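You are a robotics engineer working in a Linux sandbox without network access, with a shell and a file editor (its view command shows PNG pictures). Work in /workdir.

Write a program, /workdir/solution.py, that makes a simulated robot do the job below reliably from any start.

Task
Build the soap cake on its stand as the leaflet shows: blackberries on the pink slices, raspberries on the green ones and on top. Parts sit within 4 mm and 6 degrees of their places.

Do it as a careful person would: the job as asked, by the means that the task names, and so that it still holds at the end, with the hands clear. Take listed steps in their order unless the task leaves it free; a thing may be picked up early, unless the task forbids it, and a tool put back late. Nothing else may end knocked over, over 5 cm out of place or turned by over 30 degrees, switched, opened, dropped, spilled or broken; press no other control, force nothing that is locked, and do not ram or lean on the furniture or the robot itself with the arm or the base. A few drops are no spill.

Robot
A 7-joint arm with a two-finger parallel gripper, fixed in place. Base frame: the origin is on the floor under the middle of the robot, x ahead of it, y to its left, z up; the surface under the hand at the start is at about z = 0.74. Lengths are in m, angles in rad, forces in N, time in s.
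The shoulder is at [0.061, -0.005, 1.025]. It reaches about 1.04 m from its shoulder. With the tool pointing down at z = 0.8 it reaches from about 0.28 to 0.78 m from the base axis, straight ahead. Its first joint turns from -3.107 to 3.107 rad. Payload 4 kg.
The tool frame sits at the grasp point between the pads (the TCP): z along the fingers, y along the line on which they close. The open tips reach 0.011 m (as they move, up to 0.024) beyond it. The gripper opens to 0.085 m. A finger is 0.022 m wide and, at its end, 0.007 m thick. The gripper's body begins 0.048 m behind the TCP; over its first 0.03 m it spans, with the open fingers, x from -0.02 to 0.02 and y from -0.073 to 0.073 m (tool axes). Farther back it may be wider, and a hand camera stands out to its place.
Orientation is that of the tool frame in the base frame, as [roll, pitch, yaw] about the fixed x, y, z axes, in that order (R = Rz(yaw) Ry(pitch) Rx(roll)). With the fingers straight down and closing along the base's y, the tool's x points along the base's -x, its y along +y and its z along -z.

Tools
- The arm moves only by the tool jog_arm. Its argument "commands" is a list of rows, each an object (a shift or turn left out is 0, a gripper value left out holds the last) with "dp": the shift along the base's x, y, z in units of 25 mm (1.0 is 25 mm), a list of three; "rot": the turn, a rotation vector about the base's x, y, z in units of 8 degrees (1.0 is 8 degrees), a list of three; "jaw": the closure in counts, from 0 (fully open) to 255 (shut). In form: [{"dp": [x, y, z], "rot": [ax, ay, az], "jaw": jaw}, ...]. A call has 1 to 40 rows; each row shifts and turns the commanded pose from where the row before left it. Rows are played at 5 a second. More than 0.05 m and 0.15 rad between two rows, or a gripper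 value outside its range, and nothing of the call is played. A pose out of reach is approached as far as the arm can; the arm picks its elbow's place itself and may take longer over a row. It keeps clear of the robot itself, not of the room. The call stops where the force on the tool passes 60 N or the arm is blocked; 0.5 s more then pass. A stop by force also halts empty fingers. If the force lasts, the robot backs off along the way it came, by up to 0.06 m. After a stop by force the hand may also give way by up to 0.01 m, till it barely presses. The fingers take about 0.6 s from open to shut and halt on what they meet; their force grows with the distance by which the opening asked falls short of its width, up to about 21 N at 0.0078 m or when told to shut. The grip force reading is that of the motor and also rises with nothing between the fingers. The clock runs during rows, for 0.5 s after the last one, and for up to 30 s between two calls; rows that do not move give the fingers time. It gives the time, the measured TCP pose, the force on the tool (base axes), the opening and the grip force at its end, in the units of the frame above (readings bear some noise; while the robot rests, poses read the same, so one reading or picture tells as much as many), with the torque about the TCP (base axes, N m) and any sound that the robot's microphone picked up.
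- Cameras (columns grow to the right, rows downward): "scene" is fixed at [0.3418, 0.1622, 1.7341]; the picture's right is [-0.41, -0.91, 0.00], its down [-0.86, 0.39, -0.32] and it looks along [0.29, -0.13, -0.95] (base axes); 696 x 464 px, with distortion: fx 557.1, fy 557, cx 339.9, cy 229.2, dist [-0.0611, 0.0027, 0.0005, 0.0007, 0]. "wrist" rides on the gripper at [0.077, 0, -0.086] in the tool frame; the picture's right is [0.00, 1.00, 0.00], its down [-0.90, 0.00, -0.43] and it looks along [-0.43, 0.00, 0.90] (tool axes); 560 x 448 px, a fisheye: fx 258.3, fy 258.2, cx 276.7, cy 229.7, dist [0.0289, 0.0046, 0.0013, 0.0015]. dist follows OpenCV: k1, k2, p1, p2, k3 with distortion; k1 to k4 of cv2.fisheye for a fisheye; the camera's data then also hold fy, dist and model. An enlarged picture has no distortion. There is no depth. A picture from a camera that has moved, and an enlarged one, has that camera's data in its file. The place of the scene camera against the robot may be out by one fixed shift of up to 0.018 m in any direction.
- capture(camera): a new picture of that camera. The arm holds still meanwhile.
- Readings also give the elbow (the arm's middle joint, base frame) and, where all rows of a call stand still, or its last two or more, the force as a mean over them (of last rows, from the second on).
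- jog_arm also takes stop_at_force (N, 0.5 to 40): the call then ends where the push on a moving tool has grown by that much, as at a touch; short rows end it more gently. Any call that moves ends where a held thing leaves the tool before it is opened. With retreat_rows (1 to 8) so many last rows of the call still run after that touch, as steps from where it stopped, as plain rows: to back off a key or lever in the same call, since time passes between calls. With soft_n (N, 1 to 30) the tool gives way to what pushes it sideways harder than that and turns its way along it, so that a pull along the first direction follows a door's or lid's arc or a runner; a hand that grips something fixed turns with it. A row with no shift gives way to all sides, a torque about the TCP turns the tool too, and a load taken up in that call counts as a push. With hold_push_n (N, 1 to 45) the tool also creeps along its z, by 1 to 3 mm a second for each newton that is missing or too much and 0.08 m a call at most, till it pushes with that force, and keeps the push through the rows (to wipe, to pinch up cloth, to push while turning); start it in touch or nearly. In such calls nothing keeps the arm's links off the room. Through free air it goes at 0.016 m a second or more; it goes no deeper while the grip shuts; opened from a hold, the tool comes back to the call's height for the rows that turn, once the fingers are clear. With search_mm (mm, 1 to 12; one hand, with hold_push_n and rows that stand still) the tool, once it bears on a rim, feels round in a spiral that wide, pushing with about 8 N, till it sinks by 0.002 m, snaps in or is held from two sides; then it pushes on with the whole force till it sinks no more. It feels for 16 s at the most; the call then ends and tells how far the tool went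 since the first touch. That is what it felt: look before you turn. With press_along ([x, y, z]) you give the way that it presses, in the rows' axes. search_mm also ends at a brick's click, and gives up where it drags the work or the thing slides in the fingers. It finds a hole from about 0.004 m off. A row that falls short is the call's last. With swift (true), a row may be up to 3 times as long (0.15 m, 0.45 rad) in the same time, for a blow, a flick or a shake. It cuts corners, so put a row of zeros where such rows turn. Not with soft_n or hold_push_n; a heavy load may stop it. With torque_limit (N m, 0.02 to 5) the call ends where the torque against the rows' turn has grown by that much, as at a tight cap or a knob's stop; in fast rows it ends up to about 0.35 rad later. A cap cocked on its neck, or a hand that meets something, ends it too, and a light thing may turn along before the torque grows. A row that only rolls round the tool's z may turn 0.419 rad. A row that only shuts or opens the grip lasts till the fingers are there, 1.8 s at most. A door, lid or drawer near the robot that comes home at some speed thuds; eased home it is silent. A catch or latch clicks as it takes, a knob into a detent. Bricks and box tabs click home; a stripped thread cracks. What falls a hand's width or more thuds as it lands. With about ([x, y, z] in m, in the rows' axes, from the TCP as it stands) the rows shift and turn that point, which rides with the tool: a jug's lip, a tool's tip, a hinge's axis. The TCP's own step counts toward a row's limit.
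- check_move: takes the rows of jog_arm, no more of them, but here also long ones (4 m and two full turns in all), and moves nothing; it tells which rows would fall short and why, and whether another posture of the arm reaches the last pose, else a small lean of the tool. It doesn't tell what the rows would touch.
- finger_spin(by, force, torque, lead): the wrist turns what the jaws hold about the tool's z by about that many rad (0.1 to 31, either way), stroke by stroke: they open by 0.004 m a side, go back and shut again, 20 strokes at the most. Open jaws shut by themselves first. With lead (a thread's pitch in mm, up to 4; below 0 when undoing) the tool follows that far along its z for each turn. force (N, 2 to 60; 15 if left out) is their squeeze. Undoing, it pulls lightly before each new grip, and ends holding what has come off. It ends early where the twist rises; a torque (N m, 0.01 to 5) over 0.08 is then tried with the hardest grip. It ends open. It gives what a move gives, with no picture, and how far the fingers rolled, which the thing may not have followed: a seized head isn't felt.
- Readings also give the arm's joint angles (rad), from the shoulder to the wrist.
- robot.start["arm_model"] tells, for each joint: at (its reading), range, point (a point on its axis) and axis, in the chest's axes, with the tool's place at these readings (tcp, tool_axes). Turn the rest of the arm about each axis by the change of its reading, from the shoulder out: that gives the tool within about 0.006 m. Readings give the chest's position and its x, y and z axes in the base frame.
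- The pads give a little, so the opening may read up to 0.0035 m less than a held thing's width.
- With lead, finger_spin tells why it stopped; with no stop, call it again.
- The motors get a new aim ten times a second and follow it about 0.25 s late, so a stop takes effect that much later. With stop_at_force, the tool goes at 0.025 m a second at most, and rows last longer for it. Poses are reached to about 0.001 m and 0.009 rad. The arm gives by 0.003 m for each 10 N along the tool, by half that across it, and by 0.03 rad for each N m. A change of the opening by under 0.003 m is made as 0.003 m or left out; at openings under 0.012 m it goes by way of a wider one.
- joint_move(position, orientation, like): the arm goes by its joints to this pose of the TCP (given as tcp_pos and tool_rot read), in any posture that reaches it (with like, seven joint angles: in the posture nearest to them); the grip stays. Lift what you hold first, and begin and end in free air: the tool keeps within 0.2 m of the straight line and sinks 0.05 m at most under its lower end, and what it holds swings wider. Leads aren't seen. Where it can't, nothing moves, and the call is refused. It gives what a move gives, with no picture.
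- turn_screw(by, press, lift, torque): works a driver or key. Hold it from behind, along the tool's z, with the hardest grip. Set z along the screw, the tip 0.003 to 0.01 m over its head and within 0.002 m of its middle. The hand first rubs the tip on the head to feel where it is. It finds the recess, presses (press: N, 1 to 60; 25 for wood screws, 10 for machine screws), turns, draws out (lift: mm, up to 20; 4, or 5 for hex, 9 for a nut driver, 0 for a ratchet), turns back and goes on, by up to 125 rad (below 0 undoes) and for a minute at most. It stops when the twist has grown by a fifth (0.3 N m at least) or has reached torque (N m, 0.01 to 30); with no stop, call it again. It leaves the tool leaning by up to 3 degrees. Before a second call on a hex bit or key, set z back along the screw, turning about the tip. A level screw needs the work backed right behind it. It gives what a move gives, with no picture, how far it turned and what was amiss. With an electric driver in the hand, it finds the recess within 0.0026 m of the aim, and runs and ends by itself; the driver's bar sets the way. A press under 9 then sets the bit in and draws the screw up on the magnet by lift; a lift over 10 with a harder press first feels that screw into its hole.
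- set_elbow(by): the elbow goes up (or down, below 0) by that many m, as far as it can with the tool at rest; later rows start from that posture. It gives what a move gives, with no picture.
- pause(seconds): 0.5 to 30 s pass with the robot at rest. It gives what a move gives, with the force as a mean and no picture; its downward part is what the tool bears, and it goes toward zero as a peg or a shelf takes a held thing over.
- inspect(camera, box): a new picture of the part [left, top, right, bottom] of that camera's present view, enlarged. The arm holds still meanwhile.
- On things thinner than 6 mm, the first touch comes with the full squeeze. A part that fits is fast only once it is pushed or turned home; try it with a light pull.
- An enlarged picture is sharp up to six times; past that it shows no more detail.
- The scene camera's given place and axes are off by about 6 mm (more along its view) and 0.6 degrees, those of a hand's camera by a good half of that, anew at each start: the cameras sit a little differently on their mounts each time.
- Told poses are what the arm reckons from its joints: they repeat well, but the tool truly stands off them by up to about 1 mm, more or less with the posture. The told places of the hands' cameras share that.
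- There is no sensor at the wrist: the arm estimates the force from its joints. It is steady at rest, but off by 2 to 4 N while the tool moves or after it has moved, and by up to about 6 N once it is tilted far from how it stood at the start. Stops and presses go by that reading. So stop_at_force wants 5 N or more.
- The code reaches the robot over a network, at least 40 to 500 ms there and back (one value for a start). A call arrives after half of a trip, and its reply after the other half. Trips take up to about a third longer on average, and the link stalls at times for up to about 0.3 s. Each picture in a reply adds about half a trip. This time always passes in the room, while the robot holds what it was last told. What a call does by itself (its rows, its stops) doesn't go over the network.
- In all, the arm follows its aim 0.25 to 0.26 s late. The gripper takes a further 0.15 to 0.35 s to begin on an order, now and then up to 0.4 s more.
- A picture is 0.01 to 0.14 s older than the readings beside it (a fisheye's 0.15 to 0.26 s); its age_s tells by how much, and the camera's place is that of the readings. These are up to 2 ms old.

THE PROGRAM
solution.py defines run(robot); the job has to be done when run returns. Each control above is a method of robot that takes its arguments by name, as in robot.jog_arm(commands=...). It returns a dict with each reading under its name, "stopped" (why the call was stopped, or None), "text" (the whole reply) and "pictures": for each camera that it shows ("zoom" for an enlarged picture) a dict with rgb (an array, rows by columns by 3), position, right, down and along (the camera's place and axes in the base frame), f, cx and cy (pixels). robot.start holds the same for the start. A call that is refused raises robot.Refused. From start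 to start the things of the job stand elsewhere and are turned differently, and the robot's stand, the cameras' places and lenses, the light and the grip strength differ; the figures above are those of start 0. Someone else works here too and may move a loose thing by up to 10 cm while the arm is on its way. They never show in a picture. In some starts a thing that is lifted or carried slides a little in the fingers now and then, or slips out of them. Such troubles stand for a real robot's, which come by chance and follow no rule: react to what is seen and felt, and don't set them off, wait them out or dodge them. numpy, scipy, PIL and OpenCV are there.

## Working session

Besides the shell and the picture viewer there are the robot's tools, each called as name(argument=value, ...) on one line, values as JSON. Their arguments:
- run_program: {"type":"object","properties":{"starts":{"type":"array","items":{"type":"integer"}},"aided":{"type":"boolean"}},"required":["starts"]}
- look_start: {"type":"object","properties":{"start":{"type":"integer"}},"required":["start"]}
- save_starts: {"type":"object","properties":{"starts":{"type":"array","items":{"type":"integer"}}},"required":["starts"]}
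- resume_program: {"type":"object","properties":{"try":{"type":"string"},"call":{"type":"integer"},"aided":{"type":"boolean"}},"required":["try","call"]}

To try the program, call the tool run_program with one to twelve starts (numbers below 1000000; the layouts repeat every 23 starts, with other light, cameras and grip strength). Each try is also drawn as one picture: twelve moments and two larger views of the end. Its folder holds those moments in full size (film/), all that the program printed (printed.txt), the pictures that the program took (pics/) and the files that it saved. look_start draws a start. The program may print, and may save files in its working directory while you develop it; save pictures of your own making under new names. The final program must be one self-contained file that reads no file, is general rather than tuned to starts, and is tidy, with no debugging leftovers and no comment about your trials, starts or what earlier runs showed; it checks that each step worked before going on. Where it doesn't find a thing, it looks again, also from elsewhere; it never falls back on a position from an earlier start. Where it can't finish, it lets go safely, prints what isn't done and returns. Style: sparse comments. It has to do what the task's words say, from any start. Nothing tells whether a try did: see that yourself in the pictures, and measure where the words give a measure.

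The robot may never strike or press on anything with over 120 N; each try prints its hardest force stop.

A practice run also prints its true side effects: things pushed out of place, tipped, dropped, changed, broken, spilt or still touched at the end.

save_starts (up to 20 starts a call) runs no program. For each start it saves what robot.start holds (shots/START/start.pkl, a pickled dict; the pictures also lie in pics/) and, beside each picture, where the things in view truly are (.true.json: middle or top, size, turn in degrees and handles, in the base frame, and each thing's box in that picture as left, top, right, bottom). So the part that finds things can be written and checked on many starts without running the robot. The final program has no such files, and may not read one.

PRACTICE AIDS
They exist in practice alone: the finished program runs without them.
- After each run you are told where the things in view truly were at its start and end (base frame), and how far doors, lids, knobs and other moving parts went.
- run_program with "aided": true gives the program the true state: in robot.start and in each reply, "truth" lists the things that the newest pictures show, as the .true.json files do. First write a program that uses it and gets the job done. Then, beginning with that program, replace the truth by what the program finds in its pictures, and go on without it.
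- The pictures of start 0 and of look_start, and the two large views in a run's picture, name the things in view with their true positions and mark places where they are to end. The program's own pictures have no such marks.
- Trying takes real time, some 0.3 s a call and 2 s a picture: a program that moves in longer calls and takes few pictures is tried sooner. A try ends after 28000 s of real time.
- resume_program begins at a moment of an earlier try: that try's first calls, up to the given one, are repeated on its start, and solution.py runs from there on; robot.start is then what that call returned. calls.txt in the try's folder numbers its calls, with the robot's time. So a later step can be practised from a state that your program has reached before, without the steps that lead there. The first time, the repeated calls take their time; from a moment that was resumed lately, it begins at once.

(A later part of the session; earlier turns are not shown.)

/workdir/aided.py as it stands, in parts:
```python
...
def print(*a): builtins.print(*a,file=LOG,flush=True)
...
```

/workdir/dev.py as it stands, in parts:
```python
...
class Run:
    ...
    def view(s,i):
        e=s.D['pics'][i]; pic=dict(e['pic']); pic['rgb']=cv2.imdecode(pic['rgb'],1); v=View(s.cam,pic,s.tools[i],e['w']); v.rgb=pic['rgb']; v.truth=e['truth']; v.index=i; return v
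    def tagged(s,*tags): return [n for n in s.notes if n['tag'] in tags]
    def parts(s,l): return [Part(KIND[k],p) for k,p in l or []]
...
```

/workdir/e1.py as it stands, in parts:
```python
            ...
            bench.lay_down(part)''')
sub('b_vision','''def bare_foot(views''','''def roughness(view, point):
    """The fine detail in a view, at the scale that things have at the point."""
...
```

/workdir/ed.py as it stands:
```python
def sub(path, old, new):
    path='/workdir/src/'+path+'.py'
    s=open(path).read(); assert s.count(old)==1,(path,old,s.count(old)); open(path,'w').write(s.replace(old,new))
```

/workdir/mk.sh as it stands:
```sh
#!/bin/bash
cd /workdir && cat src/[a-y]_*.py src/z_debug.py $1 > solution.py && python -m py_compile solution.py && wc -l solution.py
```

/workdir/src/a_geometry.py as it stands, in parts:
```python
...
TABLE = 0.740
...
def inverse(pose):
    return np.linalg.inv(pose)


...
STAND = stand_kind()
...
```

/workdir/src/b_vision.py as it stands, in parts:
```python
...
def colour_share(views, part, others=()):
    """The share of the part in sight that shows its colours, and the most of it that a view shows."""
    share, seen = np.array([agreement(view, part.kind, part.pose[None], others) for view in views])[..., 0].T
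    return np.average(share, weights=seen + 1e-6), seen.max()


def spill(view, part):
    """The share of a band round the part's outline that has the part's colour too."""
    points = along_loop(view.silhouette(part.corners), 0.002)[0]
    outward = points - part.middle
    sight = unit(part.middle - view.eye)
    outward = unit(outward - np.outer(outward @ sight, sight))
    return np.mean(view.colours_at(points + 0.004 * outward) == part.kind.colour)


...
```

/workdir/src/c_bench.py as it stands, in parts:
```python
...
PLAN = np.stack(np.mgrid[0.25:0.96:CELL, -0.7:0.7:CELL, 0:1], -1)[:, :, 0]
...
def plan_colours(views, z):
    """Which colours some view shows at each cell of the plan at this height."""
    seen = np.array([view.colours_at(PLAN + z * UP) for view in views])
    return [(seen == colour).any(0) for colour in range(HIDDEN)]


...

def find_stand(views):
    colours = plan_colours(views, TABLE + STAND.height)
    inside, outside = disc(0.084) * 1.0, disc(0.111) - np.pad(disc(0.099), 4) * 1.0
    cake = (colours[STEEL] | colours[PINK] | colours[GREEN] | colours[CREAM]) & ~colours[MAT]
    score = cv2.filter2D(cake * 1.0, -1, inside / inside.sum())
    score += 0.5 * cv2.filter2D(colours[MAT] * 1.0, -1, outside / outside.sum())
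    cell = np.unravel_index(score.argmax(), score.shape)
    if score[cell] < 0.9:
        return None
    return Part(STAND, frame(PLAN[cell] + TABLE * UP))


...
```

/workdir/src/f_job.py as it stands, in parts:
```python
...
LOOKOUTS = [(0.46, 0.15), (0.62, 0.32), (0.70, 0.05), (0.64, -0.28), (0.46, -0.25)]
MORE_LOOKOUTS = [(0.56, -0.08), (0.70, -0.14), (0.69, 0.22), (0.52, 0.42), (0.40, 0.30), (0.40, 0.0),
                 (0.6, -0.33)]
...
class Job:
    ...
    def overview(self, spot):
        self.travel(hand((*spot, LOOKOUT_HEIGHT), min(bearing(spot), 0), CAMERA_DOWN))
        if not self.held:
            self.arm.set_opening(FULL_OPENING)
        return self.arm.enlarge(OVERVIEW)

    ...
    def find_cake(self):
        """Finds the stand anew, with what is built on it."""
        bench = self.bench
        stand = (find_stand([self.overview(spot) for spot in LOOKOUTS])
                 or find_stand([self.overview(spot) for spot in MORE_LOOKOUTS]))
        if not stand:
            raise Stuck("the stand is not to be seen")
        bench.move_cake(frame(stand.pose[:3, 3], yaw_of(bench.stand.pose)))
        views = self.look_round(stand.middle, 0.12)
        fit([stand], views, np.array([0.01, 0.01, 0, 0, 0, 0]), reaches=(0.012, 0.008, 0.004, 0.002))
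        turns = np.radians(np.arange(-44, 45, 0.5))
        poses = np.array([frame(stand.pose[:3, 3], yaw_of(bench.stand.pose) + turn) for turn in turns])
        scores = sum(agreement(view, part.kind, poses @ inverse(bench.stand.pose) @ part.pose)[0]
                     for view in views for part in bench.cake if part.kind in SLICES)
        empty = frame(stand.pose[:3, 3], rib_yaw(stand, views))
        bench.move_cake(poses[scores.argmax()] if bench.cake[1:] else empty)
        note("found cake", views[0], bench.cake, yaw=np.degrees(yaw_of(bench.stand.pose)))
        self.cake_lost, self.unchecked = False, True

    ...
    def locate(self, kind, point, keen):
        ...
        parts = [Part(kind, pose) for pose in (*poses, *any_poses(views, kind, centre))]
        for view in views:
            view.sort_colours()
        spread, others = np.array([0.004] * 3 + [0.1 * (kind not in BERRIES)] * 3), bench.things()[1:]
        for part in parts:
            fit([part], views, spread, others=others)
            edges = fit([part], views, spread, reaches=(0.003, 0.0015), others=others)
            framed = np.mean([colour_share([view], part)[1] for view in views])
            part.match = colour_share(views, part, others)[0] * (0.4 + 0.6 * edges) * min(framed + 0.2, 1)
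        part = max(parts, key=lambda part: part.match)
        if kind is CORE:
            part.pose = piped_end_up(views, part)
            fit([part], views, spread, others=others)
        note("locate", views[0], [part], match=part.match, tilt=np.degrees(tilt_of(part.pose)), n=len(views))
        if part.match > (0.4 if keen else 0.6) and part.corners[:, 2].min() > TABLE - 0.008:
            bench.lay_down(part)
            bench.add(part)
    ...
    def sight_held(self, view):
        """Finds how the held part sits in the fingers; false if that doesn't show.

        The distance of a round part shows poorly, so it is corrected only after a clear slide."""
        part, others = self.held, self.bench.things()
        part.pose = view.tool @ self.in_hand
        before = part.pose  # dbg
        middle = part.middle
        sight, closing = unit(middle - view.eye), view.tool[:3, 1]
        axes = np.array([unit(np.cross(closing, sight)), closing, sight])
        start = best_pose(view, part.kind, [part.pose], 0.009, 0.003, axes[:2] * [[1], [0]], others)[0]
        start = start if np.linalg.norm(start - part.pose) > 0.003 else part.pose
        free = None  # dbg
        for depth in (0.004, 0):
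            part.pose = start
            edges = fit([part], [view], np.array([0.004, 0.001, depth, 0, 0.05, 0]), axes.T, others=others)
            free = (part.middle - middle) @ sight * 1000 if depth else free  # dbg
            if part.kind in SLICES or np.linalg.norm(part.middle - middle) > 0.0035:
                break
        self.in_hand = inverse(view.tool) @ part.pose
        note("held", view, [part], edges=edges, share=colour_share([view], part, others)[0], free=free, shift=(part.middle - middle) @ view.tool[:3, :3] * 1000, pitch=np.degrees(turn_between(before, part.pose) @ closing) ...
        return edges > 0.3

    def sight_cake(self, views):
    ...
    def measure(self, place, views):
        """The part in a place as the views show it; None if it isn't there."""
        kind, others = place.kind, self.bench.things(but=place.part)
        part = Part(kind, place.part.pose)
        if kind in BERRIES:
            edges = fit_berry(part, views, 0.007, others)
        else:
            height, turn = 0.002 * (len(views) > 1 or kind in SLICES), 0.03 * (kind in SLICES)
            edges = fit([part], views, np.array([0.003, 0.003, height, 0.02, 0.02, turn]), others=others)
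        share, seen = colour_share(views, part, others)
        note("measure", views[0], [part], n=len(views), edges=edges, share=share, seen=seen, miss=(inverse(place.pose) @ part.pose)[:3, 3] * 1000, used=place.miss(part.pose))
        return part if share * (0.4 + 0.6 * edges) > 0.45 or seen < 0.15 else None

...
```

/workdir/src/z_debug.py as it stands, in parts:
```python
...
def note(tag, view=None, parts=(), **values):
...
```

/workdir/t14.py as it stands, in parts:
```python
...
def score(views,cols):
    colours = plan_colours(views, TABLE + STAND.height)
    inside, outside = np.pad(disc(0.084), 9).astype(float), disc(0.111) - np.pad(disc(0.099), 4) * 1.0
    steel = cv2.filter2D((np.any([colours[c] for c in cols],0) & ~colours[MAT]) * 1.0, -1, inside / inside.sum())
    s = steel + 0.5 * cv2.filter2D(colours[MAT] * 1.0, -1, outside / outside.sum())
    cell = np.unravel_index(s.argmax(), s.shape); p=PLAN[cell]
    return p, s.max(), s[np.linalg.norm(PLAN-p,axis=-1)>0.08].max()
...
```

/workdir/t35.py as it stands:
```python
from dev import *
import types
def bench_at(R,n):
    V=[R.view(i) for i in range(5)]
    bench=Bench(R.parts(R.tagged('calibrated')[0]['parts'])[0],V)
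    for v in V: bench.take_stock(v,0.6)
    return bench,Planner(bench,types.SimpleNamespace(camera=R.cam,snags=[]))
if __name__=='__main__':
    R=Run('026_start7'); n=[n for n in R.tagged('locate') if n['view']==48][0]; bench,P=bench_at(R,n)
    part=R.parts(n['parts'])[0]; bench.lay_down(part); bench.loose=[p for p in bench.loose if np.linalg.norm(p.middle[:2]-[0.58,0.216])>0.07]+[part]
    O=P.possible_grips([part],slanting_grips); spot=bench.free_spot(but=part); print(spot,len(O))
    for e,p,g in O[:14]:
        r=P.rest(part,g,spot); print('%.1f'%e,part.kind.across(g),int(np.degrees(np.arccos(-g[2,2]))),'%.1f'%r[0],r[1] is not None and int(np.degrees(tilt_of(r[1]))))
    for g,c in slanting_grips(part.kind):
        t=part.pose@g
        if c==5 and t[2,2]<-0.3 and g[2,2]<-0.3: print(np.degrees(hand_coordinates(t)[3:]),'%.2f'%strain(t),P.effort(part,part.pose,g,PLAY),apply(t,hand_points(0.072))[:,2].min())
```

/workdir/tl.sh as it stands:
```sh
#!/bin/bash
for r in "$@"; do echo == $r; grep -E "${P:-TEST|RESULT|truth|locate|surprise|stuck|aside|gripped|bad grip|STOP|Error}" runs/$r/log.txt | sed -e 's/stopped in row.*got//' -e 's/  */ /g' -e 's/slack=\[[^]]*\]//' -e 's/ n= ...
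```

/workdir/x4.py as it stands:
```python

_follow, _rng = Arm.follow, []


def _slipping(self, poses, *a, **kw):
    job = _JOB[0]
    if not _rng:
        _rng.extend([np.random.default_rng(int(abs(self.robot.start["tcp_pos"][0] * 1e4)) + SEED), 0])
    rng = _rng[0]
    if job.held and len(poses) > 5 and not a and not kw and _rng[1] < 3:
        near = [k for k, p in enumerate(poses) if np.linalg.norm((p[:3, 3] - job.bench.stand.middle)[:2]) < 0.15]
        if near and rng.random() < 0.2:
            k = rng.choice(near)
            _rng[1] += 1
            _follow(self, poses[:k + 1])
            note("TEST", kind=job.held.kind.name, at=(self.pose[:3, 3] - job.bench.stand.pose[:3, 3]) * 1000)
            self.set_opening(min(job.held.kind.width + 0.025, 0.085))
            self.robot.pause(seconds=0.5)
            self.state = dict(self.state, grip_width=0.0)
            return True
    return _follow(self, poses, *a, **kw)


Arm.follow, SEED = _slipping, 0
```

run_program(starts=[28,30], aided=true)

```text
start 28: the program ran to its end; ended at 2323 s after 1260 calls; force stops 0; side effects: none; picture: runs/030_start28/film.png
truly, at the start (base frame, m): cake stand middle [0.573, 0.144, 0.766], turned -88.0 degrees; pink cake slice middle [0.465, 0.417, 0.771], turned 89.0 degrees; soap blackberry middle [0.655, 0.441, 0.754], turned -91.0 degrees; green cake slice middle [0.562, 0.416, 0.771], turned 89.0 degrees; big soap raspberry middle [0.653, 0.341, 0.754], turned -91.0 degrees; pink cake slice middle [0.522, -0.179, 0.771], turned -92.0 degrees; soap blackberry middle [0.654, 0.391, 0.754], turned -91.0 degrees; green cake slice middle [0.623, -0.085, 0.771], turned 88.0 degrees; big soap raspberry middle [0.653, 0.291, 0.754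], turned -91.0 degrees; pink cake slice middle [0.619, -0.183, 0.771], turned -92.0 degrees; soap blackberry middle [0.717, -0.063, 0.754], turned -92.0 degrees; green cake slice middle [0.526, -0.081, 0.771], turned 88.0 degrees; big soap raspberry middle [0.713, -0.163, 0.754], turned -92.0 degrees; pink cake slice middle [0.56, 0.319, 0.771], turned -91.0 degrees; soap blackberry middle [0.715, -0.113, 0.754], turned -92.0 degrees; green cake slice middle [0.463, 0.32, 0.771], turned -91.0 degrees
truly, at the end (base frame, m): cake stand middle [0.559, 0.13, 0.766], turned -64.0 degrees; pink cake slice middle [0.583, 0.08, 0.813], turned -65.0 degrees; soap blackberry middle [0.506, 0.107, 0.844], turned -111.0 degrees; green cake slice middle [0.613, 0.112, 0.813], turned -19.0 degrees; big soap raspberry middle [0.541, 0.076, 0.844], turned -70.0 degrees; pink cake slice middle [0.507, 0.106, 0.813], turned -153.0 degrees; soap blackberry middle [0.533, 0.182, 0.844], turned -81.0 degrees; green cake slice middle [0.577, 0.183, 0.813], turned 70.0 degrees; big soap raspberry middle [0.615, 0.113, 0.844], turned -155.0 degrees; pink cake slice middle [0.608, 0.154, 0.813], turned 26.0 degrees; soap blackberry middle [0.609, 0.156, 0.844], turned -143.0 degrees; green cake slice middle [0.504, 0.149, 0.813], turned 161.0 degrees; big soap raspberry middle [0.578, 0.184, 0.844], turned -136.0 degrees; pink cake slice middle [0.534, 0.181, 0.813], turned 116.0 degrees; soap blackberry middle [0.584, 0.079, 0.844], turned -47.0 degrees; green cake slice middle [0.541, 0.077, 0.813], turned -109.0 degrees
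Looking again: the stand is not where it was.
Looking again: the stand is not where it was.
Looking again: the pink slice is not where it was.
Looking again: the fingers met something.
Looking again: the fingers met something.
Looking again: the stand is not where it was.
Looking again: the stand is not where it was.
Looking again: the arm could not follow.
Looking again: the stand is not where it was.
Looking again: the stand is not where it was.
Looking again: the core is not where it was.
Looking again: the core is not where it was.
The cake is built.

start 30: the program ran to its end; ended at 2871 s after 1401 calls; force stops 0; side effects: cake slice3 is still touched; picture: runs/030_start30/film.png
truly, at the start (base frame, m): cake stand middle [0.547, 0.036, 0.766], turned -95.0 degrees; pink cake slice middle [0.534, 0.314, 0.771], turned 90.0 degrees; soap blackberry middle [0.724, 0.34, 0.754], turned -90.0 degrees; green cake slice middle [0.631, 0.314, 0.771], turned 90.0 degrees; big soap raspberry middle [0.724, 0.24, 0.754], turned -90.0 degrees; pink cake slice middle [0.445, -0.328, 0.771], turned -66.0 degrees; soap blackberry middle [0.724, 0.29, 0.754], turned -90.0 degrees; green cake slice middle [0.494, -0.199, 0.771], turned 114.0 degrees; big soap raspberry middle [0.724, 0.19, 0.754], turned -90.0 degrees; pink cake slice middle [0.534, -0.288, 0.771], turned -66.0 degrees; soap blackberry middle [0.568, -0.137, 0.754], turned -66.0 degrees; green cake slice middle [0.405, -0.239, 0.771], turned 114.0 degrees; big soap raspberry middle [0.609, -0.228, 0.754], turned -66.0 degrees; pink cake slice middle [0.631, 0.216, 0.771], turned -90.0 degrees; soap blackberry middle [0.588, -0.183, 0.754], turned -66.0 degrees; green cake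 slice middle [0.534, 0.216, 0.771], turned -90.0 degrees
truly, at the end (base frame, m): cake stand middle [0.547, 0.037, 0.766], turned -95.0 degrees; pink cake slice middle [0.491, 0.042, 0.813], turned 175.0 degrees; soap blackberry middle [0.724, 0.34, 0.754], turned -90.0 degrees; green cake slice middle [0.631, 0.314, 0.771], turned 90.0 degrees; big soap raspberry middle [0.724, 0.24, 0.754], turned -90.0 degrees; pink cake slice middle [0.552, 0.092, 0.813], turned 84.0 degrees; soap blackberry middle [0.724, 0.29, 0.754], turned -90.0 degrees; green cake slice middle [0.564, -0.237, 0.886], turned 179.0 degrees; big soap raspberry middle [0.724, 0.19, 0.754], turned -90.0 degrees; pink cake slice middle [0.603, 0.031, 0.813], turned -6.0 degrees; soap blackberry middle [0.568, -0.137, 0.754], turned -66.0 degrees; green cake slice middle [0.405, -0.239, 0.771], turned 114.0 degrees; big soap raspberry middle [0.609, -0.228, 0.754], turned -66.0 degrees; pink cake slice middle [0.541, -0.019, 0.813], turned -95.0 degrees; soap blackberry middle [0.588, -0.183, 0.754], turned -66.0 degrees; green cake slice middle [0.583, -0.006, 0.813], turned -50.0 degrees
Looking again: the pink slice is not where it was.
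Looking again: the stand is not where it was.
Looking again: the stand is not where it was.
Looking again: the arm could not follow.
Looking again: the stand is not where it was.
Looking again: the stand is not where it was.
Looking again: the stand is not where it was.
Looking again: the stand is not where it was.
Looking again: the stand is not where it was.
Looking again: the stand is not where it was.
Looking again: the stand is not where it was.
Looking again: the stand is not where it was.
Looking again: the stand is not where it was.
Looking again: the stand is not where it was.
Looking again: the stand is not where it was.
Looking again: the stand is not where it was.
Looking again: the stand is not where it was.
Looking again: the stand is not where it was.
Looking again: the stand is not where it was.
Looking again: the stand is not where it was.
Looking again: the stand is not where it was.
Looking again: the stand is not where it was.
Looking again: the stand is not where it was.
Looking again: the stand is not where it was.
Looking again: the stand is not where it was.
Looking again: the stand is not where it was.
Looking again: the stand is not where it was.
Looking again: the stand is not where it was.
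Looking again: the stand is not where it was.
Looking again: the stand is not where it was.
Looking again: the stand is not where it was.
Looking again: the stand is not where it was.
Looking again: the stand is not where it was.
Looking again: the stand is not where it was.
Looking again: the stand is not where it was.
Looking again: the stand is not where it was.
Looking again: the stand is not where it was.
Looking again: the stand is not where it was.
Looking again: the stand is not where it was.
Looking again: the stand is not where it was.
Looking again: the stand is not where it was.
Looking again: the stand is not where it was.
CRASH
```

```bash
cd /workdir && for r in 030_start28 030_start30; do echo == $r; grep -E "TEST|found cake|surprise|STOP|misplaced|aside| cake v.*edges=0\.[0-5]" runs/$r/log.txt | sed -e 's/stopped in row.*got//' -e 's/  */ /g' | cut -c1-110 | head -32; done
```

```text
== 030_start28
c35 TEST d=0.07678 yaw=2.00 was=[573.5 144.0 740.2]
c37 cake v13 stand [497.2, 138.2, 766.2] edges=0.02439 shift=[0.2 0.6 0.0]
c37 surprise why=the stand is not where it was
c63 found cake v19 stand [573.7, 143.8, 766.0] yaw=1.50
c70 STOP jog_arm [0.5661, 0.2, 0.8342] [0.0, -0.4, 2.5] []
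c112 TEST d=0.04824 yaw=1.50 was=[574.0 144.4 740.0]
c118 cake v35 stand [621.2, 126.6, 766.0] edges=0.048 shift=[1.8 -1.6 -0.0]
c118 surprise why=the stand is not where it was
c142 found cake v41 stand [573.5, 143.8, 766.0] yaw=1.87
c146 STOP jog_arm [0.6274, 0.1516, 0.8367] [-1.0, 0.7, 0.8] []
c149 STOP jog_arm [0.627, 0.1533, 0.8367] [0.4, 0.7, -0.9] []
c152 STOP jog_arm [0.6259, 0.1529, 0.8368] [0.1, 0.9, 0.2] []
c155 STOP jog_arm [0.6257, 0.1547, 0.837] [-0.4, 2.0, 0.7] []
c166 STOP jog_arm [0.4019, -0.1017, 0.7827] [0.0, 1.0, -2.9] []
c168 aside pink slice [400.4, -98.5, 773.2] tilt=0.19
c178 misplaced v49 kind=pink slice
c223 surprise why=the pink slice is not where it was
c255 STOP jog_arm [0.4251, -0.0878, 0.7965] [-0.9, 0.5, -0.2] []
c256 surprise why=the fingers met something
c292 STOP jog_arm [0.4247, -0.0881, 0.7956] [-0.7, 2.0, 0.2] []
c293 surprise why=the fingers met something
c343 STOP jog_arm [0.3878, -0.075, 0.7768] [0.2, -0.7, 0.8] []
c345 aside pink slice [391.0, -73.1, 759.4] tilt=90.10
c379 TEST d=0.07917 yaw=1.87 was=[573.7 144.3 740.0]
c389 aside pink slice [400.1, -97.9, 767.5] tilt=0.53
c404 cake v93 stand [535.6, 213.5, 766.0] edges=0.20 shift=[-0.9 -0.6 0.0]
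c404 surprise why=the stand is not where it was
c429 found cake v99 stand [573.3, 143.9, 766.0] yaw=1.14
c464 aside pink slice [417.8, -118.8, 759.8] tilt=90.31
c508 aside pink slice [399.8, -97.6, 767.4] tilt=0.40
c518 TEST d=0.07059 yaw=1.14 was=[573.3 144.1 740.0]
c524 cake v122 stand [620.6, 92.4, 766.0] edges=0.12 shift=[-0.1 0.6 0.0]
== 030_start30
c27 surprise why=the pink slice is not where it was
c38 TEST d=0.07678 yaw=-5.25 was=[546.8 36.6 740.0]
c40 surprise why=the stand is not where it was
c62 found cake v21 stand [546.9, 36.5, 766.0] yaw=-5.75
c114 TEST d=0.04824 yaw=-5.75 was=[547.3 36.6 740.0]
c120 cake v37 stand [592.4, 18.7, 766.0] edges=0.14 shift=[-0.4 -1.7 -0.0]
c120 surprise why=the stand is not where it was
c144 found cake v43 stand [546.9, 36.8, 766.0] yaw=-4.38
c149 surprise why=the arm could not follow
c152 cake v46 stand [546.8, 37.8, 766.0] edges=0.58 shift=[-0.0 1.0 -0.0]
c160 aside pink slice [400.7, 265.8, 765.0] tilt=0.35
c170 misplaced v48 kind=pink slice
c205 aside pink slice [400.4, -97.2, 770.3] tilt=6.91
c214 TEST d=0.07917 yaw=-4.38 was=[546.9 36.5 740.0]
c216 cake v62 stand [509.7, 106.5, 766.0] edges=0.04545 shift=[0.0 0.1 -0.0]
c216 surprise why=the stand is not where it was
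c238 found cake v68 stand [546.9, 36.7, 766.0] yaw=-5.11
c334 TEST d=0.07059 yaw=-5.11 was=[546.8 35.8 740.0]
c336 cake v97 stand [593.7, -17.7, 766.0] edges=0.21 shift=[-0.4 -1.1 0.0]
c336 surprise why=the stand is not where it was
c361 found cake v103 stand [558.8, -234.1, 766.0] yaw=49.58
c364 cake v106 stand [561.6, -233.2, 766.0] edges=0.14 shift=[2.8 0.9 0.0]
c364 surprise why=the stand is not where it was
c387 found cake v112 stand [558.2, -234.4, 766.0] yaw=79.58
c390 cake v115 stand [558.7, -233.5, 766.0] edges=0.10 shift=[0.5 0.9 0.0]
c390 surprise why=the stand is not where it was
c414 found cake v121 stand [558.4, -234.5, 766.0] yaw=110.08
c418 cake v124 stand [559.5, -237.3, 766.0] edges=0.07143 shift=[1.0 -2.8 -0.0]
c418 surprise why=the stand is not where it was
c443 found cake v130 stand [558.9, -234.4, 766.0] yaw=105.58
c443 TEST d=0.02546 yaw=105.58 was=[558.9 -234.4 740.0]
c447 cake v133 stand [570.8, -255.2, 766.0] edges=0.12 shift=[-2.8 0.0 0.0]
```

```bash
cd /workdir && awk '{c=substr($1,2)+0} c>=105 && c<=260' runs/030_start28/log.txt | grep -v -E "search" | sed -e 's/stopped in row.*got//' -e 's/  */ /g' | cut -c1-170 | head -60
```

```text
c107 sight v32 pink slice [619.4, -182.8, 771.0] share=0.96 edges=1.00
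c109 sight v33 pink slice [619.5, -182.5, 771.0] share=0.97 edges=1.00
c111 sight v34 pink slice [619.5, -182.6, 771.0] share=0.94 edges=1.00
c112 gripped opening=0.0525 slack=[0.1 -0.1 0.8] lean=0
c112 TEST d=0.04824 yaw=1.50 was=[574.0 144.4 740.0]
c118 held v35 pink slice [566.1, 119.4, 852.3] edges=0.34 share=0.61 free=-4.16 shift=[-3.4 1.3 -8.0] pitch=1.01
c118 cake v35 stand [621.2, 126.6, 766.0] edges=0.048 shift=[1.8 -1.6 -0.0]
c118 surprise why=the stand is not where it was
c142 found cake v41 stand [573.5, 143.8, 766.0] yaw=1.87
c145 held v44 pink slice [630.1, 140.9, 841.2] edges=0.31 share=0.57 free=-2.77 shift=[-4.7 0.8 -7.8] pitch=-0.68
c145 cake v44 stand [573.2, 143.9, 766.0] edges=0.89 shift=[-0.3 0.1 0.0]
c146 STOP jog_arm [0.6274, 0.1516, 0.8367] [-1.0, 0.7, 0.8] []
c146 put short=[0.6 -2.1 20.0] entry=9.00
c148 held v45 pink slice [629.9, 146.0, 832.9] edges=0.33 share=0.55 free=0.32 shift=[0.5 0.4 0.9] pitch=-0.52
c148 cake v45 stand [573.0, 144.0, 766.0] edges=0.95 shift=[-0.2 0.1 -0.0]
c149 STOP jog_arm [0.627, 0.1533, 0.8367] [0.4, 0.7, -0.9] []
c149 put short=[0.7 -0.0 19.1] entry=9.00
c151 held v46 pink slice [629.7, 145.6, 832.7] edges=0.35 share=0.56 free=1.34 shift=[-0.5 0.2 1.3] pitch=-0.26
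c151 cake v46 stand [572.9, 143.9, 766.0] edges=0.95 shift=[-0.1 -0.1 -0.0]
c152 STOP jog_arm [0.6259, 0.1529, 0.8368] [0.1, 0.9, 0.2] []
c152 put short=[0.0 -0.8 17.8] entry=9.00
c154 held v47 pink slice [629.5, 145.2, 832.3] edges=0.33 share=0.54 free=1.24 shift=[-0.5 0.3 1.3] pitch=-0.49
c154 cake v47 stand [573.1, 143.9, 766.0] edges=0.95 shift=[0.2 0.0 -0.0]
c155 STOP jog_arm [0.6257, 0.1547, 0.837] [-0.4, 2.0, 0.7] []
c155 put short=[-0.1 0.6 16.6] entry=9.00
c164 held v48 pink slice [398.5, -103.3, 835.1] edges=0.33 share=0.66 free=-2.49 shift=[5.7 -0.4 2.1] pitch=-1.68
c166 STOP jog_arm [0.4019, -0.1017, 0.7827] [0.0, 1.0, -2.9] []
c168 aside pink slice [400.4, -98.5, 773.2] tilt=0.19
c178 cake v49 stand [573.4, 143.7, 766.1] edges=0.68 shift=[0.3 -0.2 0.1]
c178 measure v49 pink slice [571.5, 199.6, 813.4] n=3 edges=1.00 share=0.94 seen=1.00 miss=[0.5 -0.1 0.4] used=0.25
c178 measure v49 pink slice [576.1, 87.8, 812.1] n=3 edges=0.23 share=0.05087 seen=1.00 miss=[0.0 1.4 -1.0] used=0.46
c178 misplaced v49 kind=pink slice
c194 locate v53 pink slice [515.7, 11.0, 759.8] match=0.91 tilt=90.00 n=3
c201 sight v56 pink slice [522.5, -178.7, 771.0] share=0.96 edges=0.99
c203 sight v57 pink slice [522.3, -178.3, 771.0] share=0.98 edges=0.99
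c205 sight v58 pink slice [522.5, -178.2, 771.0] share=0.96 edges=0.99
c206 gripped opening=0.0525 slack=[-0.2 -0.0 0.2] lean=0
c210 held v59 pink slice [575.5, 88.1, 834.2] edges=1.00 share=0.96 free=0.15 shift=[-0.2 -0.4 0.1] pitch=0.36
c210 cake v59 stand [573.2, 143.9, 766.0] edges=0.99 shift=[-0.2 0.2 -0.1]
c215 put short=[0.7 0.6 0.3] entry=9.00
c218 cake v60 stand [573.7, 144.3, 766.0] edges=0.98 shift=[0.5 0.3 0.0]
c218 measure v60 pink slice [575.8, 88.3, 813.5] n=1 edges=0.99 share=0.98 seen=1.00 miss=[0.2 0.4 0.5] used=0.15
c223 sight v61 pink slice [406.4, -105.0, 767.0] share=0.48 edges=0.35
c223 surprise why=the pink slice is not where it was
c244 locate v63 pink slice [405.6, -98.0, 759.4] match=0.92 tilt=90.33 n=3
c252 sight v66 pink slice [405.6, -98.6, 760.1] share=0.99 edges=1.00
c254 sight v67 pink slice [406.2, -98.5, 760.1] share=0.96 edges=0.98
c255 STOP jog_arm [0.4251, -0.0878, 0.7965] [-0.9, 0.5, -0.2] []
c256 surprise why=the fingers met something
```

```bash
cd /workdir && python - <<'E'
import re,glob,collections,numpy as np
S=collections.defaultdict(list)
for f in sorted(glob.glob('runs/02[0-8]_*/log.txt')):
    for l in open(f):
        m=re.match(r'c(\d+) (held|cake) v(\d+) ([a-z ]+) \[.*edges=([\d.e-]+)( share=([\d.e-]+))?',l)
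        if m: S[m[2]+' '+m[4].split()[-1]].append((float(m[5]),float(m[7] or 1),f[5:-8],m[3]))
for k,v in S.items():
    v.sort(); print(k,len(v),np.percentile([x[0] for x in v],[5,25,50]).round(2),v[:6])
E
```

```text
held slice 281 [0.96 0.98 0.99] [(0.76, 0.85, '021_start10', '30'), (0.79, 0.87, '020_start5', '98'), (0.81, 0.92, '020_start5', '56'), (0.82, 0.95, '020_start6', '42'), (0.83, 0.89, '020_start3', '36'), (0.85, 0.94, '020_start5', '99')]
cake stand 952 [0.86 0.92 0.96] [(0.69, 1.0, '020_start3', '129'), (0.72, 1.0, '027_start27', '87'), (0.77, 1.0, '020_start3', '142'), (0.79, 1.0, '020_start3', '128'), (0.8, 1.0, '028_start26', '79'), (0.8, 1.0, '028_start27', '30')]
held core 38 [0.53 0.7  0.88] [(0.37, 0.95, '026_start4', '93'), (0.53, 0.91, '020_start3', '62'), (0.53, 0.95, '020_start3', '61'), (0.58, 0.94, '021_start4', '69'), (0.59, 0.94, '025_start7', '77'), (0.61, 0.92, '020_start3', '60')]
held tier 30 [0.86 0.92 0.96] [(0.84, 0.86, '026_start7', '117'), (0.86, 0.81, '026_start7', '99'), (0.86, 0.91, '021_start10', '75'), (0.87, 0.89, '025_start2', '70'), (0.88, 0.83, '026_start7', '90'), (0.88, 0.89, '026_start4', '46')]
```

```bash
cd /workdir && python - <<'E'
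from ed import sub
sub('b_vision','''def spill(view, part):''','''def match(views, part, edges, others):
    """How well a part's colours and edges agree with the views, from 0 to 1."""
    return colour_share(views, part, others)[0] * (0.4 + 0.6 * edges)


def spill(view, part):''')
sub('f_job','part.match = colour_share(views, part, others)[0] * (0.4 + 0.6 * edges) * min(framed + 0.2, 1)','part.match = match(views, part, edges, others) * min(framed + 0.2, 1)')
sub('f_job','''        self.in_hand = inverse(view.tool) @ part.pose
        note("held"''','''        found = match([view], part, edges, others) > 0.5
        if found:
            self.in_hand = inverse(view.tool) @ part.pose
        note("held"''')
sub('f_job','        return edges > 0.3\n','        return found\n')
sub('f_job','''        share, seen = colour_share(views, part, others)
        note("measure"''','''        share, seen = colour_share(views, part, others)  # dbg
        note("measure"''')
sub('f_job','''        return part if share * (0.4 + 0.6 * edges) > 0.45 or seen < 0.15 else None''','''        hidden = colour_share(views, part, others)[1] < 0.15
        return part if hidden or match(views, part, edges, others) > 0.45 else None''')
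sub('c_bench','''def find_stand(views):''','''def find_stand(views, near=None):''')
sub('c_bench','''    cell = np.unravel_index(score.argmax(), score.shape)
''','''    if near is not None:
        score *= np.linalg.norm((PLAN - near)[..., :2], axis=-1) < 0.13
    cell = np.unravel_index(score.argmax(), score.shape)
''')
sub('f_job','''        stand = (find_stand([self.overview(spot) for spot in LOOKOUTS])
                 or find_stand([self.overview(spot) for spot in MORE_LOOKOUTS]))
''','''        self.mishaps += 3
        stand = (find_stand([self.overview(spot) for spot in LOOKOUTS], bench.stand.middle)
                 or find_stand([self.overview(spot) for spot in MORE_LOOKOUTS]))
''')
E
cat > t43.py <<'E'
from t37 import *
for r in ('030_start28','030_start30'):
    R=Run(r)
    for n in R.tagged('found cake')[:5]:
        V=[R.view(n['view']-5+k) for k in range(5)]; true=R.parts(R.tagged('calibrated')[0]['parts'])[0].middle
        colours = plan_colours(V, TABLE + STAND.height)
        s=find_stand(V,true+[0.05,-0.05,0]); s2=find_stand(V)
        print(r,n['view'],len(n['cake']),s and ((s.middle-true)*1000).round(),s2 and ((s2.middle-true)*1000).round())
E
python t43.py
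```

```text
030_start28 19 1 [ 0. -7. -0.] [ 0. -7. -0.]
030_start28 41 3 [ 3. -7. -0.] [ 3. -7. -0.]
030_start28 99 3 [ 3. -7. -0.] [ 3. -7. -0.]
030_start28 128 4 [ 0. -7. -0.] [ 0. -7. -0.]
030_start28 148 4 [ -9. -13.  -0.] [ -9. -13.  -0.]
030_start30 21 1 [ 6. -5. -0.] [ 6. -5. -0.]
030_start30 43 3 [ 6. -5. -0.] [ 6. -5. -0.]
030_start30 68 2 [ 6. -5. -0.] [ 6. -5. -0.]
030_start30 103 6 [ 9. -8. -0.] [  18. -275.   -0.]
030_start30 112 6 [ 9. -8. -0.] [  18. -275.   -0.]
```

```bash
cd /workdir && sed -i -E 's/def match\(/def confidence(/; s/([ =(])match\((views|\[view\])/\1confidence(\2/' src/*.py && grep -n "confidence(" src/*.py | cut -c1-150 && sed -i 's/_slipping, 0/_slipping, 1/' x4.py && ./mk.sh x4.py
```

```text
src/b_vision.py:210:def confidence(views, part, edges, others):
src/f_job.py:187:            part.match = confidence(views, part, edges, others) * min(framed + 0.2, 1)
src/f_job.py:272:        found = confidence([view], part, edges, others) > 0.5
src/f_job.py:305:        return part if hidden or confidence(views, part, edges, others) > 0.45 else None
2002 solution.py
```

run_program(starts=[23,24,30,32,33,28], aided=true)

```text
start 23: the program ran to its end; ended at 2159 s after 1191 calls; force stops 0; side effects: none; picture: runs/031_start23/film.png
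truly, at the start (base frame, m): cake stand middle [0.55, 0.033, 0.766], turned -98.0 degrees; pink cake slice middle [0.532, 0.317, 0.771], turned 90.0 degrees; soap blackberry middle [0.722, 0.343, 0.754], turned -90.0 degrees; green cake slice middle [0.629, 0.317, 0.771], turned 90.0 degrees; big soap raspberry middle [0.722, 0.243, 0.754], turned -90.0 degrees; pink cake slice middle [0.532, -0.29, 0.771], turned -84.0 degrees; soap blackberry middle [0.722, 0.293, 0.754], turned -90.0 degrees; green cake slice middle [0.618, -0.183, 0.771], turned 96.0 degrees; big soap raspberry middle [0.722, 0.193, 0.754], turned -90.0 degrees; pink cake slice middle [0.629, -0.28, 0.771], turned -84.0 degrees; soap blackberry middle [0.708, -0.147, 0.754], turned -84.0 degrees; green cake slice middle [0.522, -0.193, 0.771], turned 96.0 degrees; big soap raspberry middle [0.719, -0.246, 0.754], turned -84.0 degrees; pink cake slice middle [0.629, 0.219, 0.771], turned -90.0 degrees; soap blackberry middle [0.713, -0.197, 0.754], turned -84.0 degrees; green cake slice middle [0.532, 0.219, 0.771], turned -90.0 degrees
truly, at the end (base frame, m): cake stand middle [0.55, 0.033, 0.766], turned -98.0 degrees; pink cake slice middle [0.558, 0.089, 0.813], turned 82.0 degrees; soap blackberry middle [0.494, 0.041, 0.844], turned -140.0 degrees; green cake slice middle [0.505, -0.001, 0.813], turned -143.0 degrees; big soap raspberry middle [0.543, -0.183, 0.753], turned -162.0 degrees; pink cake slice middle [0.606, 0.026, 0.813], turned -8.0 degrees; soap blackberry middle [0.542, -0.023, 0.844], turned 175.0 degrees; green cake slice middle [0.595, 0.068, 0.813], turned 37.0 degrees; big soap raspberry middle [0.597, 0.068, 0.844], turned -164.0 degrees; pink cake slice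 middle [0.494, 0.042, 0.813], turned 172.0 degrees; soap blackberry middle [0.608, 0.026, 0.844], turned -12.0 degrees; green cake slice middle [0.517, 0.079, 0.813], turned 127.0 degrees; big soap raspberry middle [0.584, -0.013, 0.844], turned -96.0 degrees; pink cake slice middle [0.542, -0.022, 0.813], turned -98.0 degrees; soap blackberry middle [0.558, 0.091, 0.844], turned -120.0 degrees; green cake slice middle [0.584, -0.012, 0.813], turned -53.0 degrees
Looking again: the green slice slipped out of the fingers.
Looking again: the blackberry is not where it was.
Looking again: the blackberry slipped out of the fingers.
Looking again: the raspberry slipped out of the fingers.
Giving up: too much has gone wrong.
Not done: a raspberry is not checked, a raspberry is missing, a raspberry is not checked, a raspberry is missing.

start 24: the program ran to its end; ended at 215 s after 122 calls; force stops 0; side effects: none; picture: runs/031_start24/film.png
truly, at the start (base frame, m): cake stand middle [0.56, 0.041, 0.766], turned -91.0 degrees; pink cake slice middle [0.534, 0.314, 0.771], turned 90.0 degrees; soap blackberry middle [0.724, 0.34, 0.754], turned -90.0 degrees; green cake slice middle [0.631, 0.314, 0.771], turned 90.0 degrees; big soap raspberry middle [0.724, 0.24, 0.754], turned -90.0 degrees; pink cake slice middle [0.413, -0.263, 0.771], turned -105.0 degrees; soap blackberry middle [0.724, 0.29, 0.754], turned -90.0 degrees; green cake slice middle [0.531, -0.194, 0.771], turned 75.0 degrees; big soap raspberry middle [0.724, 0.19, 0.754], turned -90.0 degrees; pink cake slice middle [0.507, -0.288, 0.771], turned -105.0 degrees; soap blackberry middle [0.628, -0.192, 0.754], turned -105.0 degrees; green cake slice middle [0.438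, -0.169, 0.771], turned 75.0 degrees; big soap raspberry middle [0.602, -0.289, 0.754], turned -105.0 degrees; pink cake slice middle [0.631, 0.216, 0.771], turned -90.0 degrees; soap blackberry middle [0.615, -0.24, 0.754], turned -105.0 degrees; green cake slice middle [0.534, 0.216, 0.771], turned -90.0 degrees
truly, at the end (base frame, m): cake stand middle [0.56, 0.041, 0.766], turned -91.0 degrees; pink cake slice middle [0.561, 0.097, 0.813], turned 88.0 degrees; soap blackberry middle [0.724, 0.34, 0.754], turned -90.0 degrees; green cake slice middle [0.631, 0.314, 0.771], turned 90.0 degrees; big soap raspberry middle [0.724, 0.24, 0.754], turned -90.0 degrees; pink cake slice middle [0.616, 0.039, 0.813], turned -1.0 degrees; soap blackberry middle [0.724, 0.29, 0.754], turned -90.0 degrees; green cake slice middle [0.531, -0.194, 0.771], turned 75.0 degrees; big soap raspberry middle [0.724, 0.19, 0.754], turned -90.0 degrees; pink cake slice middle [0.633, -0.057, 0.766], turned 31.0 degrees; soap blackberry middle [0.628, -0.192, 0.754], turned -105.0 degrees; green cake slice middle [0.438, -0.169, 0.771], turned 75.0 degrees; big soap raspberry middle [0.602, -0.289, 0.754], turned -105.0 degrees; pink cake slice middle [0.558, -0.016, 0.813], turned -91.0 degrees; soap blackberry middle [0.615, -0.24, 0.754], turned -105.0 degrees; green cake slice middle [0.534, 0.216, 0.771], turned -90.0 degrees
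Looking again: the pink slice slipped out of the fingers.
Giving up: no pink slice can be taken.
Not done: a pink slice is not checked, a pink slice is missing, a green slice is missing, a green slice is missing, a green slice is missing, a green slice is missing, a core is missing, a tier is missing, a blackberry is missing, a blackberry is missing, a blackberry is missing, a blackberry is missing, a raspberry is missing, a raspberry is missing, a raspberry is missing, a raspberry is missing, a raspberry is missing.

start 30: the program ran to its end; ended at 1322 s after 668 calls; force stops 0; side effects: none; picture: runs/031_start30/film.png
truly, at the start (base frame, m): cake stand middle [0.547, 0.036, 0.766], turned -95.0 degrees; pink cake slice middle [0.534, 0.314, 0.771], turned 90.0 degrees; soap blackberry middle [0.724, 0.34, 0.754], turned -90.0 degrees; green cake slice middle [0.631, 0.314, 0.771], turned 90.0 degrees; big soap raspberry middle [0.724, 0.24, 0.754], turned -90.0 degrees; pink cake slice middle [0.445, -0.328, 0.771], turned -66.0 degrees; soap blackberry middle [0.724, 0.29, 0.754], turned -90.0 degrees; green cake slice middle [0.494, -0.199, 0.771], turned 114.0 degrees; big soap raspberry middle [0.724, 0.19, 0.754], turned -90.0 degrees; pink cake slice middle [0.534, -0.288, 0.771], turned -66.0 degrees; soap blackberry middle [0.568, -0.137, 0.754], turned -66.0 degrees; green cake slice middle [0.405, -0.239, 0.771], turned 114.0 degrees; big soap raspberry middle [0.609, -0.228, 0.754], turned -66.0 degrees; pink cake slice middle [0.631, 0.216, 0.771], turned -90.0 degrees; soap blackberry middle [0.588, -0.183, 0.754], turned -66.0 degrees; green cake slice middle [0.534, 0.216, 0.771], turned -90.0 degrees
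truly, at the end (base frame, m): cake stand middle [0.547, 0.036, 0.766], turned -95.0 degrees; pink cake slice middle [0.553, 0.094, 0.813], turned 85.0 degrees; soap blackberry middle [0.489, 0.041, 0.844], turned -158.0 degrees; green cake slice middle [0.51, 0.081, 0.813], turned 130.0 degrees; big soap raspberry middle [0.502, 0.0, 0.844], turned -53.0 degrees; pink cake slice middle [0.489, 0.041, 0.813], turned 175.0 degrees; soap blackberry middle [0.541, -0.021, 0.844], turned 177.0 degrees; green cake slice middle [0.59, 0.072, 0.813], turned 40.0 degrees; big soap raspberry middle [0.51, 0.081, 0.844], turned 151.0 degrees; pink cake slice middle [0.603, 0.031, 0.813], turned -5.0 degrees; soap blackberry middle [0.553, 0.094, 0.844], turned 34.0 degrees; green cake slice middle [0.503, 0.001, 0.813], turned -140.0 degrees; big soap raspberry middle [0.59, 0.073, 0.844], turned -11.0 degrees; pink cake slice middle [0.541, -0.019, 0.813], turned -95.0 degrees; soap blackberry middle [0.604, 0.031, 0.844], turned 5.0 degrees; green cake slice middle [0.582, -0.007, 0.813], turned -51.0 degrees
Looking again: the pink slice slipped out of the fingers.
Looking again: the pink slice slipped out of the fingers.
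Looking again: the pink slice slipped out of the fingers.
Looking again: the fingers met something.
The cake is built.

start 32: the program ran to its end; ended at 1554 s after 865 calls; force stops 0; side effects: none; picture: runs/031_start32/film.png
truly, at the start (base frame, m): cake stand middle [0.599, 0.024, 0.766], turned -87.0 degrees; pink cake slice middle [0.485, 0.308, 0.771], turned 90.0 degrees; soap blackberry middle [0.675, 0.336, 0.754], turned -90.0 degrees; green cake slice middle [0.582, 0.309, 0.771], turned 90.0 degrees; big soap raspberry middle [0.675, 0.236, 0.754], turned -90.0 degrees; pink cake slice middle [0.509, -0.289, 0.771], turned -86.0 degrees; soap blackberry middle [0.675, 0.286, 0.754], turned -90.0 degrees; green cake slice middle [0.599, -0.184, 0.771], turned 94.0 degrees; big soap raspberry middle [0.676, 0.186, 0.754], turned -90.0 degrees; pink cake slice middle [0.606, -0.281, 0.771], turned -86.0 degrees; soap blackberry middle [0.69, -0.151, 0.754], turned -86.0 degrees; green cake slice middle [0.502, -0.191, 0.771], turned 94.0 degrees; big soap raspberry middle [0.697, -0.251, 0.754], turned -86.0 degrees; pink cake slice middle [0.582, 0.211, 0.771], turned -90.0 degrees; soap blackberry middle [0.693, -0.201, 0.754], turned -86.0 degrees; green cake slice middle [0.485, 0.211, 0.771], turned -90.0 degrees
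truly, at the end (base frame, m): cake stand middle [0.599, 0.024, 0.766], turned -87.0 degrees; pink cake slice middle [0.596, 0.08, 0.813], turned 93.0 degrees; soap blackberry middle [0.658, 0.026, 0.844], turned 165.0 degrees; green cake slice middle [0.641, -0.015, 0.813], turned -42.0 degrees; big soap raspberry middle [0.643, -0.016, 0.844], turned -104.0 degrees; pink cake slice middle [0.543, 0.021, 0.813], turned -177.0 degrees; soap blackberry middle [0.541, 0.022, 0.844], turned -160.0 degrees; green cake slice middle [0.637, 0.066, 0.813], turned 48.0 degrees; big soap raspberry middle [0.561, -0.018, 0.844], turned -85.0 degrees; pink cake slice middle [0.655, 0.026, 0.813], turned 3.0 degrees; soap blackberry middle [0.601, -0.033, 0.844], turned -70.0 degrees; green cake slice middle [0.558, 0.061, 0.813], turned 138.0 degrees; big soap raspberry middle [0.639, 0.065, 0.844], turned -150.0 degrees; pink cake slice middle [0.602, -0.032, 0.813], turned -87.0 degrees; soap blackberry middle [0.596, 0.081, 0.844], turned 45.0 degrees; green cake slice middle [0.562, -0.017, 0.813], turned -132.0 degrees
Looking again: the pink slice is not where it was.
Looking again: the green slice slipped out of the fingers.
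Looking again: the tier slipped out of the fingers.
Looking again: the raspberry slipped out of the fingers.
Looking again: the raspberry slipped out of the fingers.
Looking again: the raspberry slipped out of the fingers.
Looking again: the raspberry slipped out of the fingers.
Looking again: the raspberry slipped out of the fingers.
Looking again: the raspberry slipped out of the fingers.
Looking again: the raspberry slipped out of the fingers.
The cake is built.

start 33: the program ran to its end; ended at 609 s after 327 calls; force stops 0; side effects: none; picture: runs/031_start33/film.png
truly, at the start (base frame, m): cake stand middle [0.555, 0.025, 0.766], turned 88.0 degrees; pink cake slice middle [0.524, 0.307, 0.771], turned 90.0 degrees; soap blackberry middle [0.714, 0.334, 0.754], turned -90.0 degrees; green cake slice middle [0.621, 0.307, 0.771], turned 90.0 degrees; big soap raspberry middle [0.714, 0.234, 0.754], turned -90.0 degrees; pink cake slice middle [0.501, -0.298, 0.771], turned -89.0 degrees; soap blackberry middle [0.714, 0.284, 0.754], turned -90.0 degrees; green cake slice middle [0.596, -0.199, 0.771], turned 91.0 degrees; big soap raspberry middle [0.714, 0.184, 0.754], turned -90.0 degrees; pink cake slice middle [0.598, -0.296, 0.771], turned -89.0 degrees; soap blackberry middle [0.689, -0.171, 0.754], turned -89.0 degrees; green cake slice middle [0.499, -0.201, 0.771], turned 91.0 degrees; big soap raspberry middle [0.69, -0.271, 0.754], turned -89.0 degrees; pink cake slice middle [0.621, 0.209, 0.771], turned -90.0 degrees; soap blackberry middle [0.69, -0.221, 0.754], turned -89.0 degrees; green cake slice middle [0.524, 0.209, 0.771], turned -90.0 degrees
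truly, at the end (base frame, m): cake stand middle [0.555, 0.025, 0.766], turned 88.0 degrees; pink cake slice middle [0.558, 0.083, 0.813], turned 88.0 degrees; soap blackberry middle [0.714, 0.334, 0.754], turned -90.0 degrees; green cake slice middle [0.517, 0.067, 0.813], turned 132.0 degrees; big soap raspberry middle [0.714, 0.234, 0.754], turned -90.0 degrees; pink cake slice middle [0.498, 0.028, 0.813], turned 177.0 degrees; soap blackberry middle [0.714, 0.284, 0.754], turned -90.0 degrees; green cake slice middle [0.597, 0.063, 0.813], turned 42.0 degrees; big soap raspberry middle [0.714, 0.184, 0.754], turned -90.0 degrees; pink cake slice middle [0.611, 0.023, 0.813], turned -2.0 degrees; soap blackberry middle [0.689, -0.171, 0.754], turned -89.0 degrees; green cake slice middle [0.513, -0.013, 0.813], turned -138.0 degrees; big soap raspberry middle [0.69, -0.271, 0.754], turned -89.0 degrees; pink cake slice middle [0.552, -0.031, 0.813], turned -93.0 degrees; soap blackberry middle [0.69, -0.221, 0.754], turned -89.0 degrees; green cake slice middle [0.594, -0.017, 0.813], turned -48.0 degrees
Looking again: the green slice slipped out of the fingers.
Looking again: the core slipped out of the fingers.
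Giving up: no core can be taken.
Not done: a core is missing, a tier is missing, a blackberry is missing, a blackberry is missing, a blackberry is missing, a blackberry is missing, a raspberry is missing, a raspberry is missing, a raspberry is missing, a raspberry is missing, a raspberry is missing.

start 28: the program ran to its end; ended at 1160 s after 607 calls; force stops 0; side effects: none; picture: runs/031_start28/film.png
truly, at the start (base frame, m): cake stand middle [0.573, 0.144, 0.766], turned -88.0 degrees; pink cake slice middle [0.465, 0.417, 0.771], turned 89.0 degrees; soap blackberry middle [0.655, 0.441, 0.754], turned -91.0 degrees; green cake slice middle [0.562, 0.416, 0.771], turned 89.0 degrees; big soap raspberry middle [0.653, 0.341, 0.754], turned -91.0 degrees; pink cake slice middle [0.522, -0.179, 0.771], turned -92.0 degrees; soap blackberry middle [0.654, 0.391, 0.754], turned -91.0 degrees; green cake slice middle [0.623, -0.085, 0.771], turned 88.0 degrees; big soap raspberry middle [0.653, 0.291, 0.754], turned -91.0 degrees; pink cake slice middle [0.619, -0.183, 0.771], turned -92.0 degrees; soap blackberry middle [0.717, -0.063, 0.754], turned -92.0 degrees; green cake slice middle [0.526, -0.081, 0.771], turned 88.0 degrees; big soap raspberry middle [0.713, -0.163, 0.754], turned -92.0 degrees; pink cake slice middle [0.56, 0.319, 0.771], turned -91.0 degrees; soap blackberry middle [0.715, -0.113, 0.754], turned -92.0 degrees; green cake slice middle [0.463, 0.32, 0.771], turned -91.0 degrees
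truly, at the end (base frame, m): cake stand middle [0.573, 0.144, 0.766], turned -88.0 degrees; pink cake slice middle [0.572, 0.2, 0.813], turned 92.0 degrees; soap blackberry middle [0.516, 0.144, 0.844], turned 164.0 degrees; green cake slice middle [0.612, 0.185, 0.813], turned 47.0 degrees; big soap raspberry middle [0.533, 0.182, 0.844], turned -116.0 degrees; pink cake slice middle [0.517, 0.142, 0.813], turned -178.0 degrees; soap blackberry middle [0.63, 0.146, 0.844], turned -176.0 degrees; green cake slice middle [0.533, 0.182, 0.813], turned 137.0 degrees; big soap raspberry middle [0.617, 0.105, 0.844], turned -166.0 degrees; pink cake slice middle [0.63, 0.146, 0.813], turned 2.0 degrees; soap blackberry middle [0.571, 0.202, 0.844], turned 66.0 degrees; green cake slice middle [0.535, 0.103, 0.813], turned -133.0 degrees; big soap raspberry middle [0.614, 0.187, 0.844], turned -120.0 degrees; pink cake slice middle [0.575, 0.088, 0.813], turned -88.0 degrees; soap blackberry middle [0.575, 0.087, 0.844], turned -117.0 degrees; green cake slice middle [0.615, 0.106, 0.813], turned -42.0 degrees
Looking again: the green slice slipped out of the fingers.
Looking again: the green slice slipped out of the fingers.
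Looking again: the tier slipped out of the fingers.
The cake is built.
```

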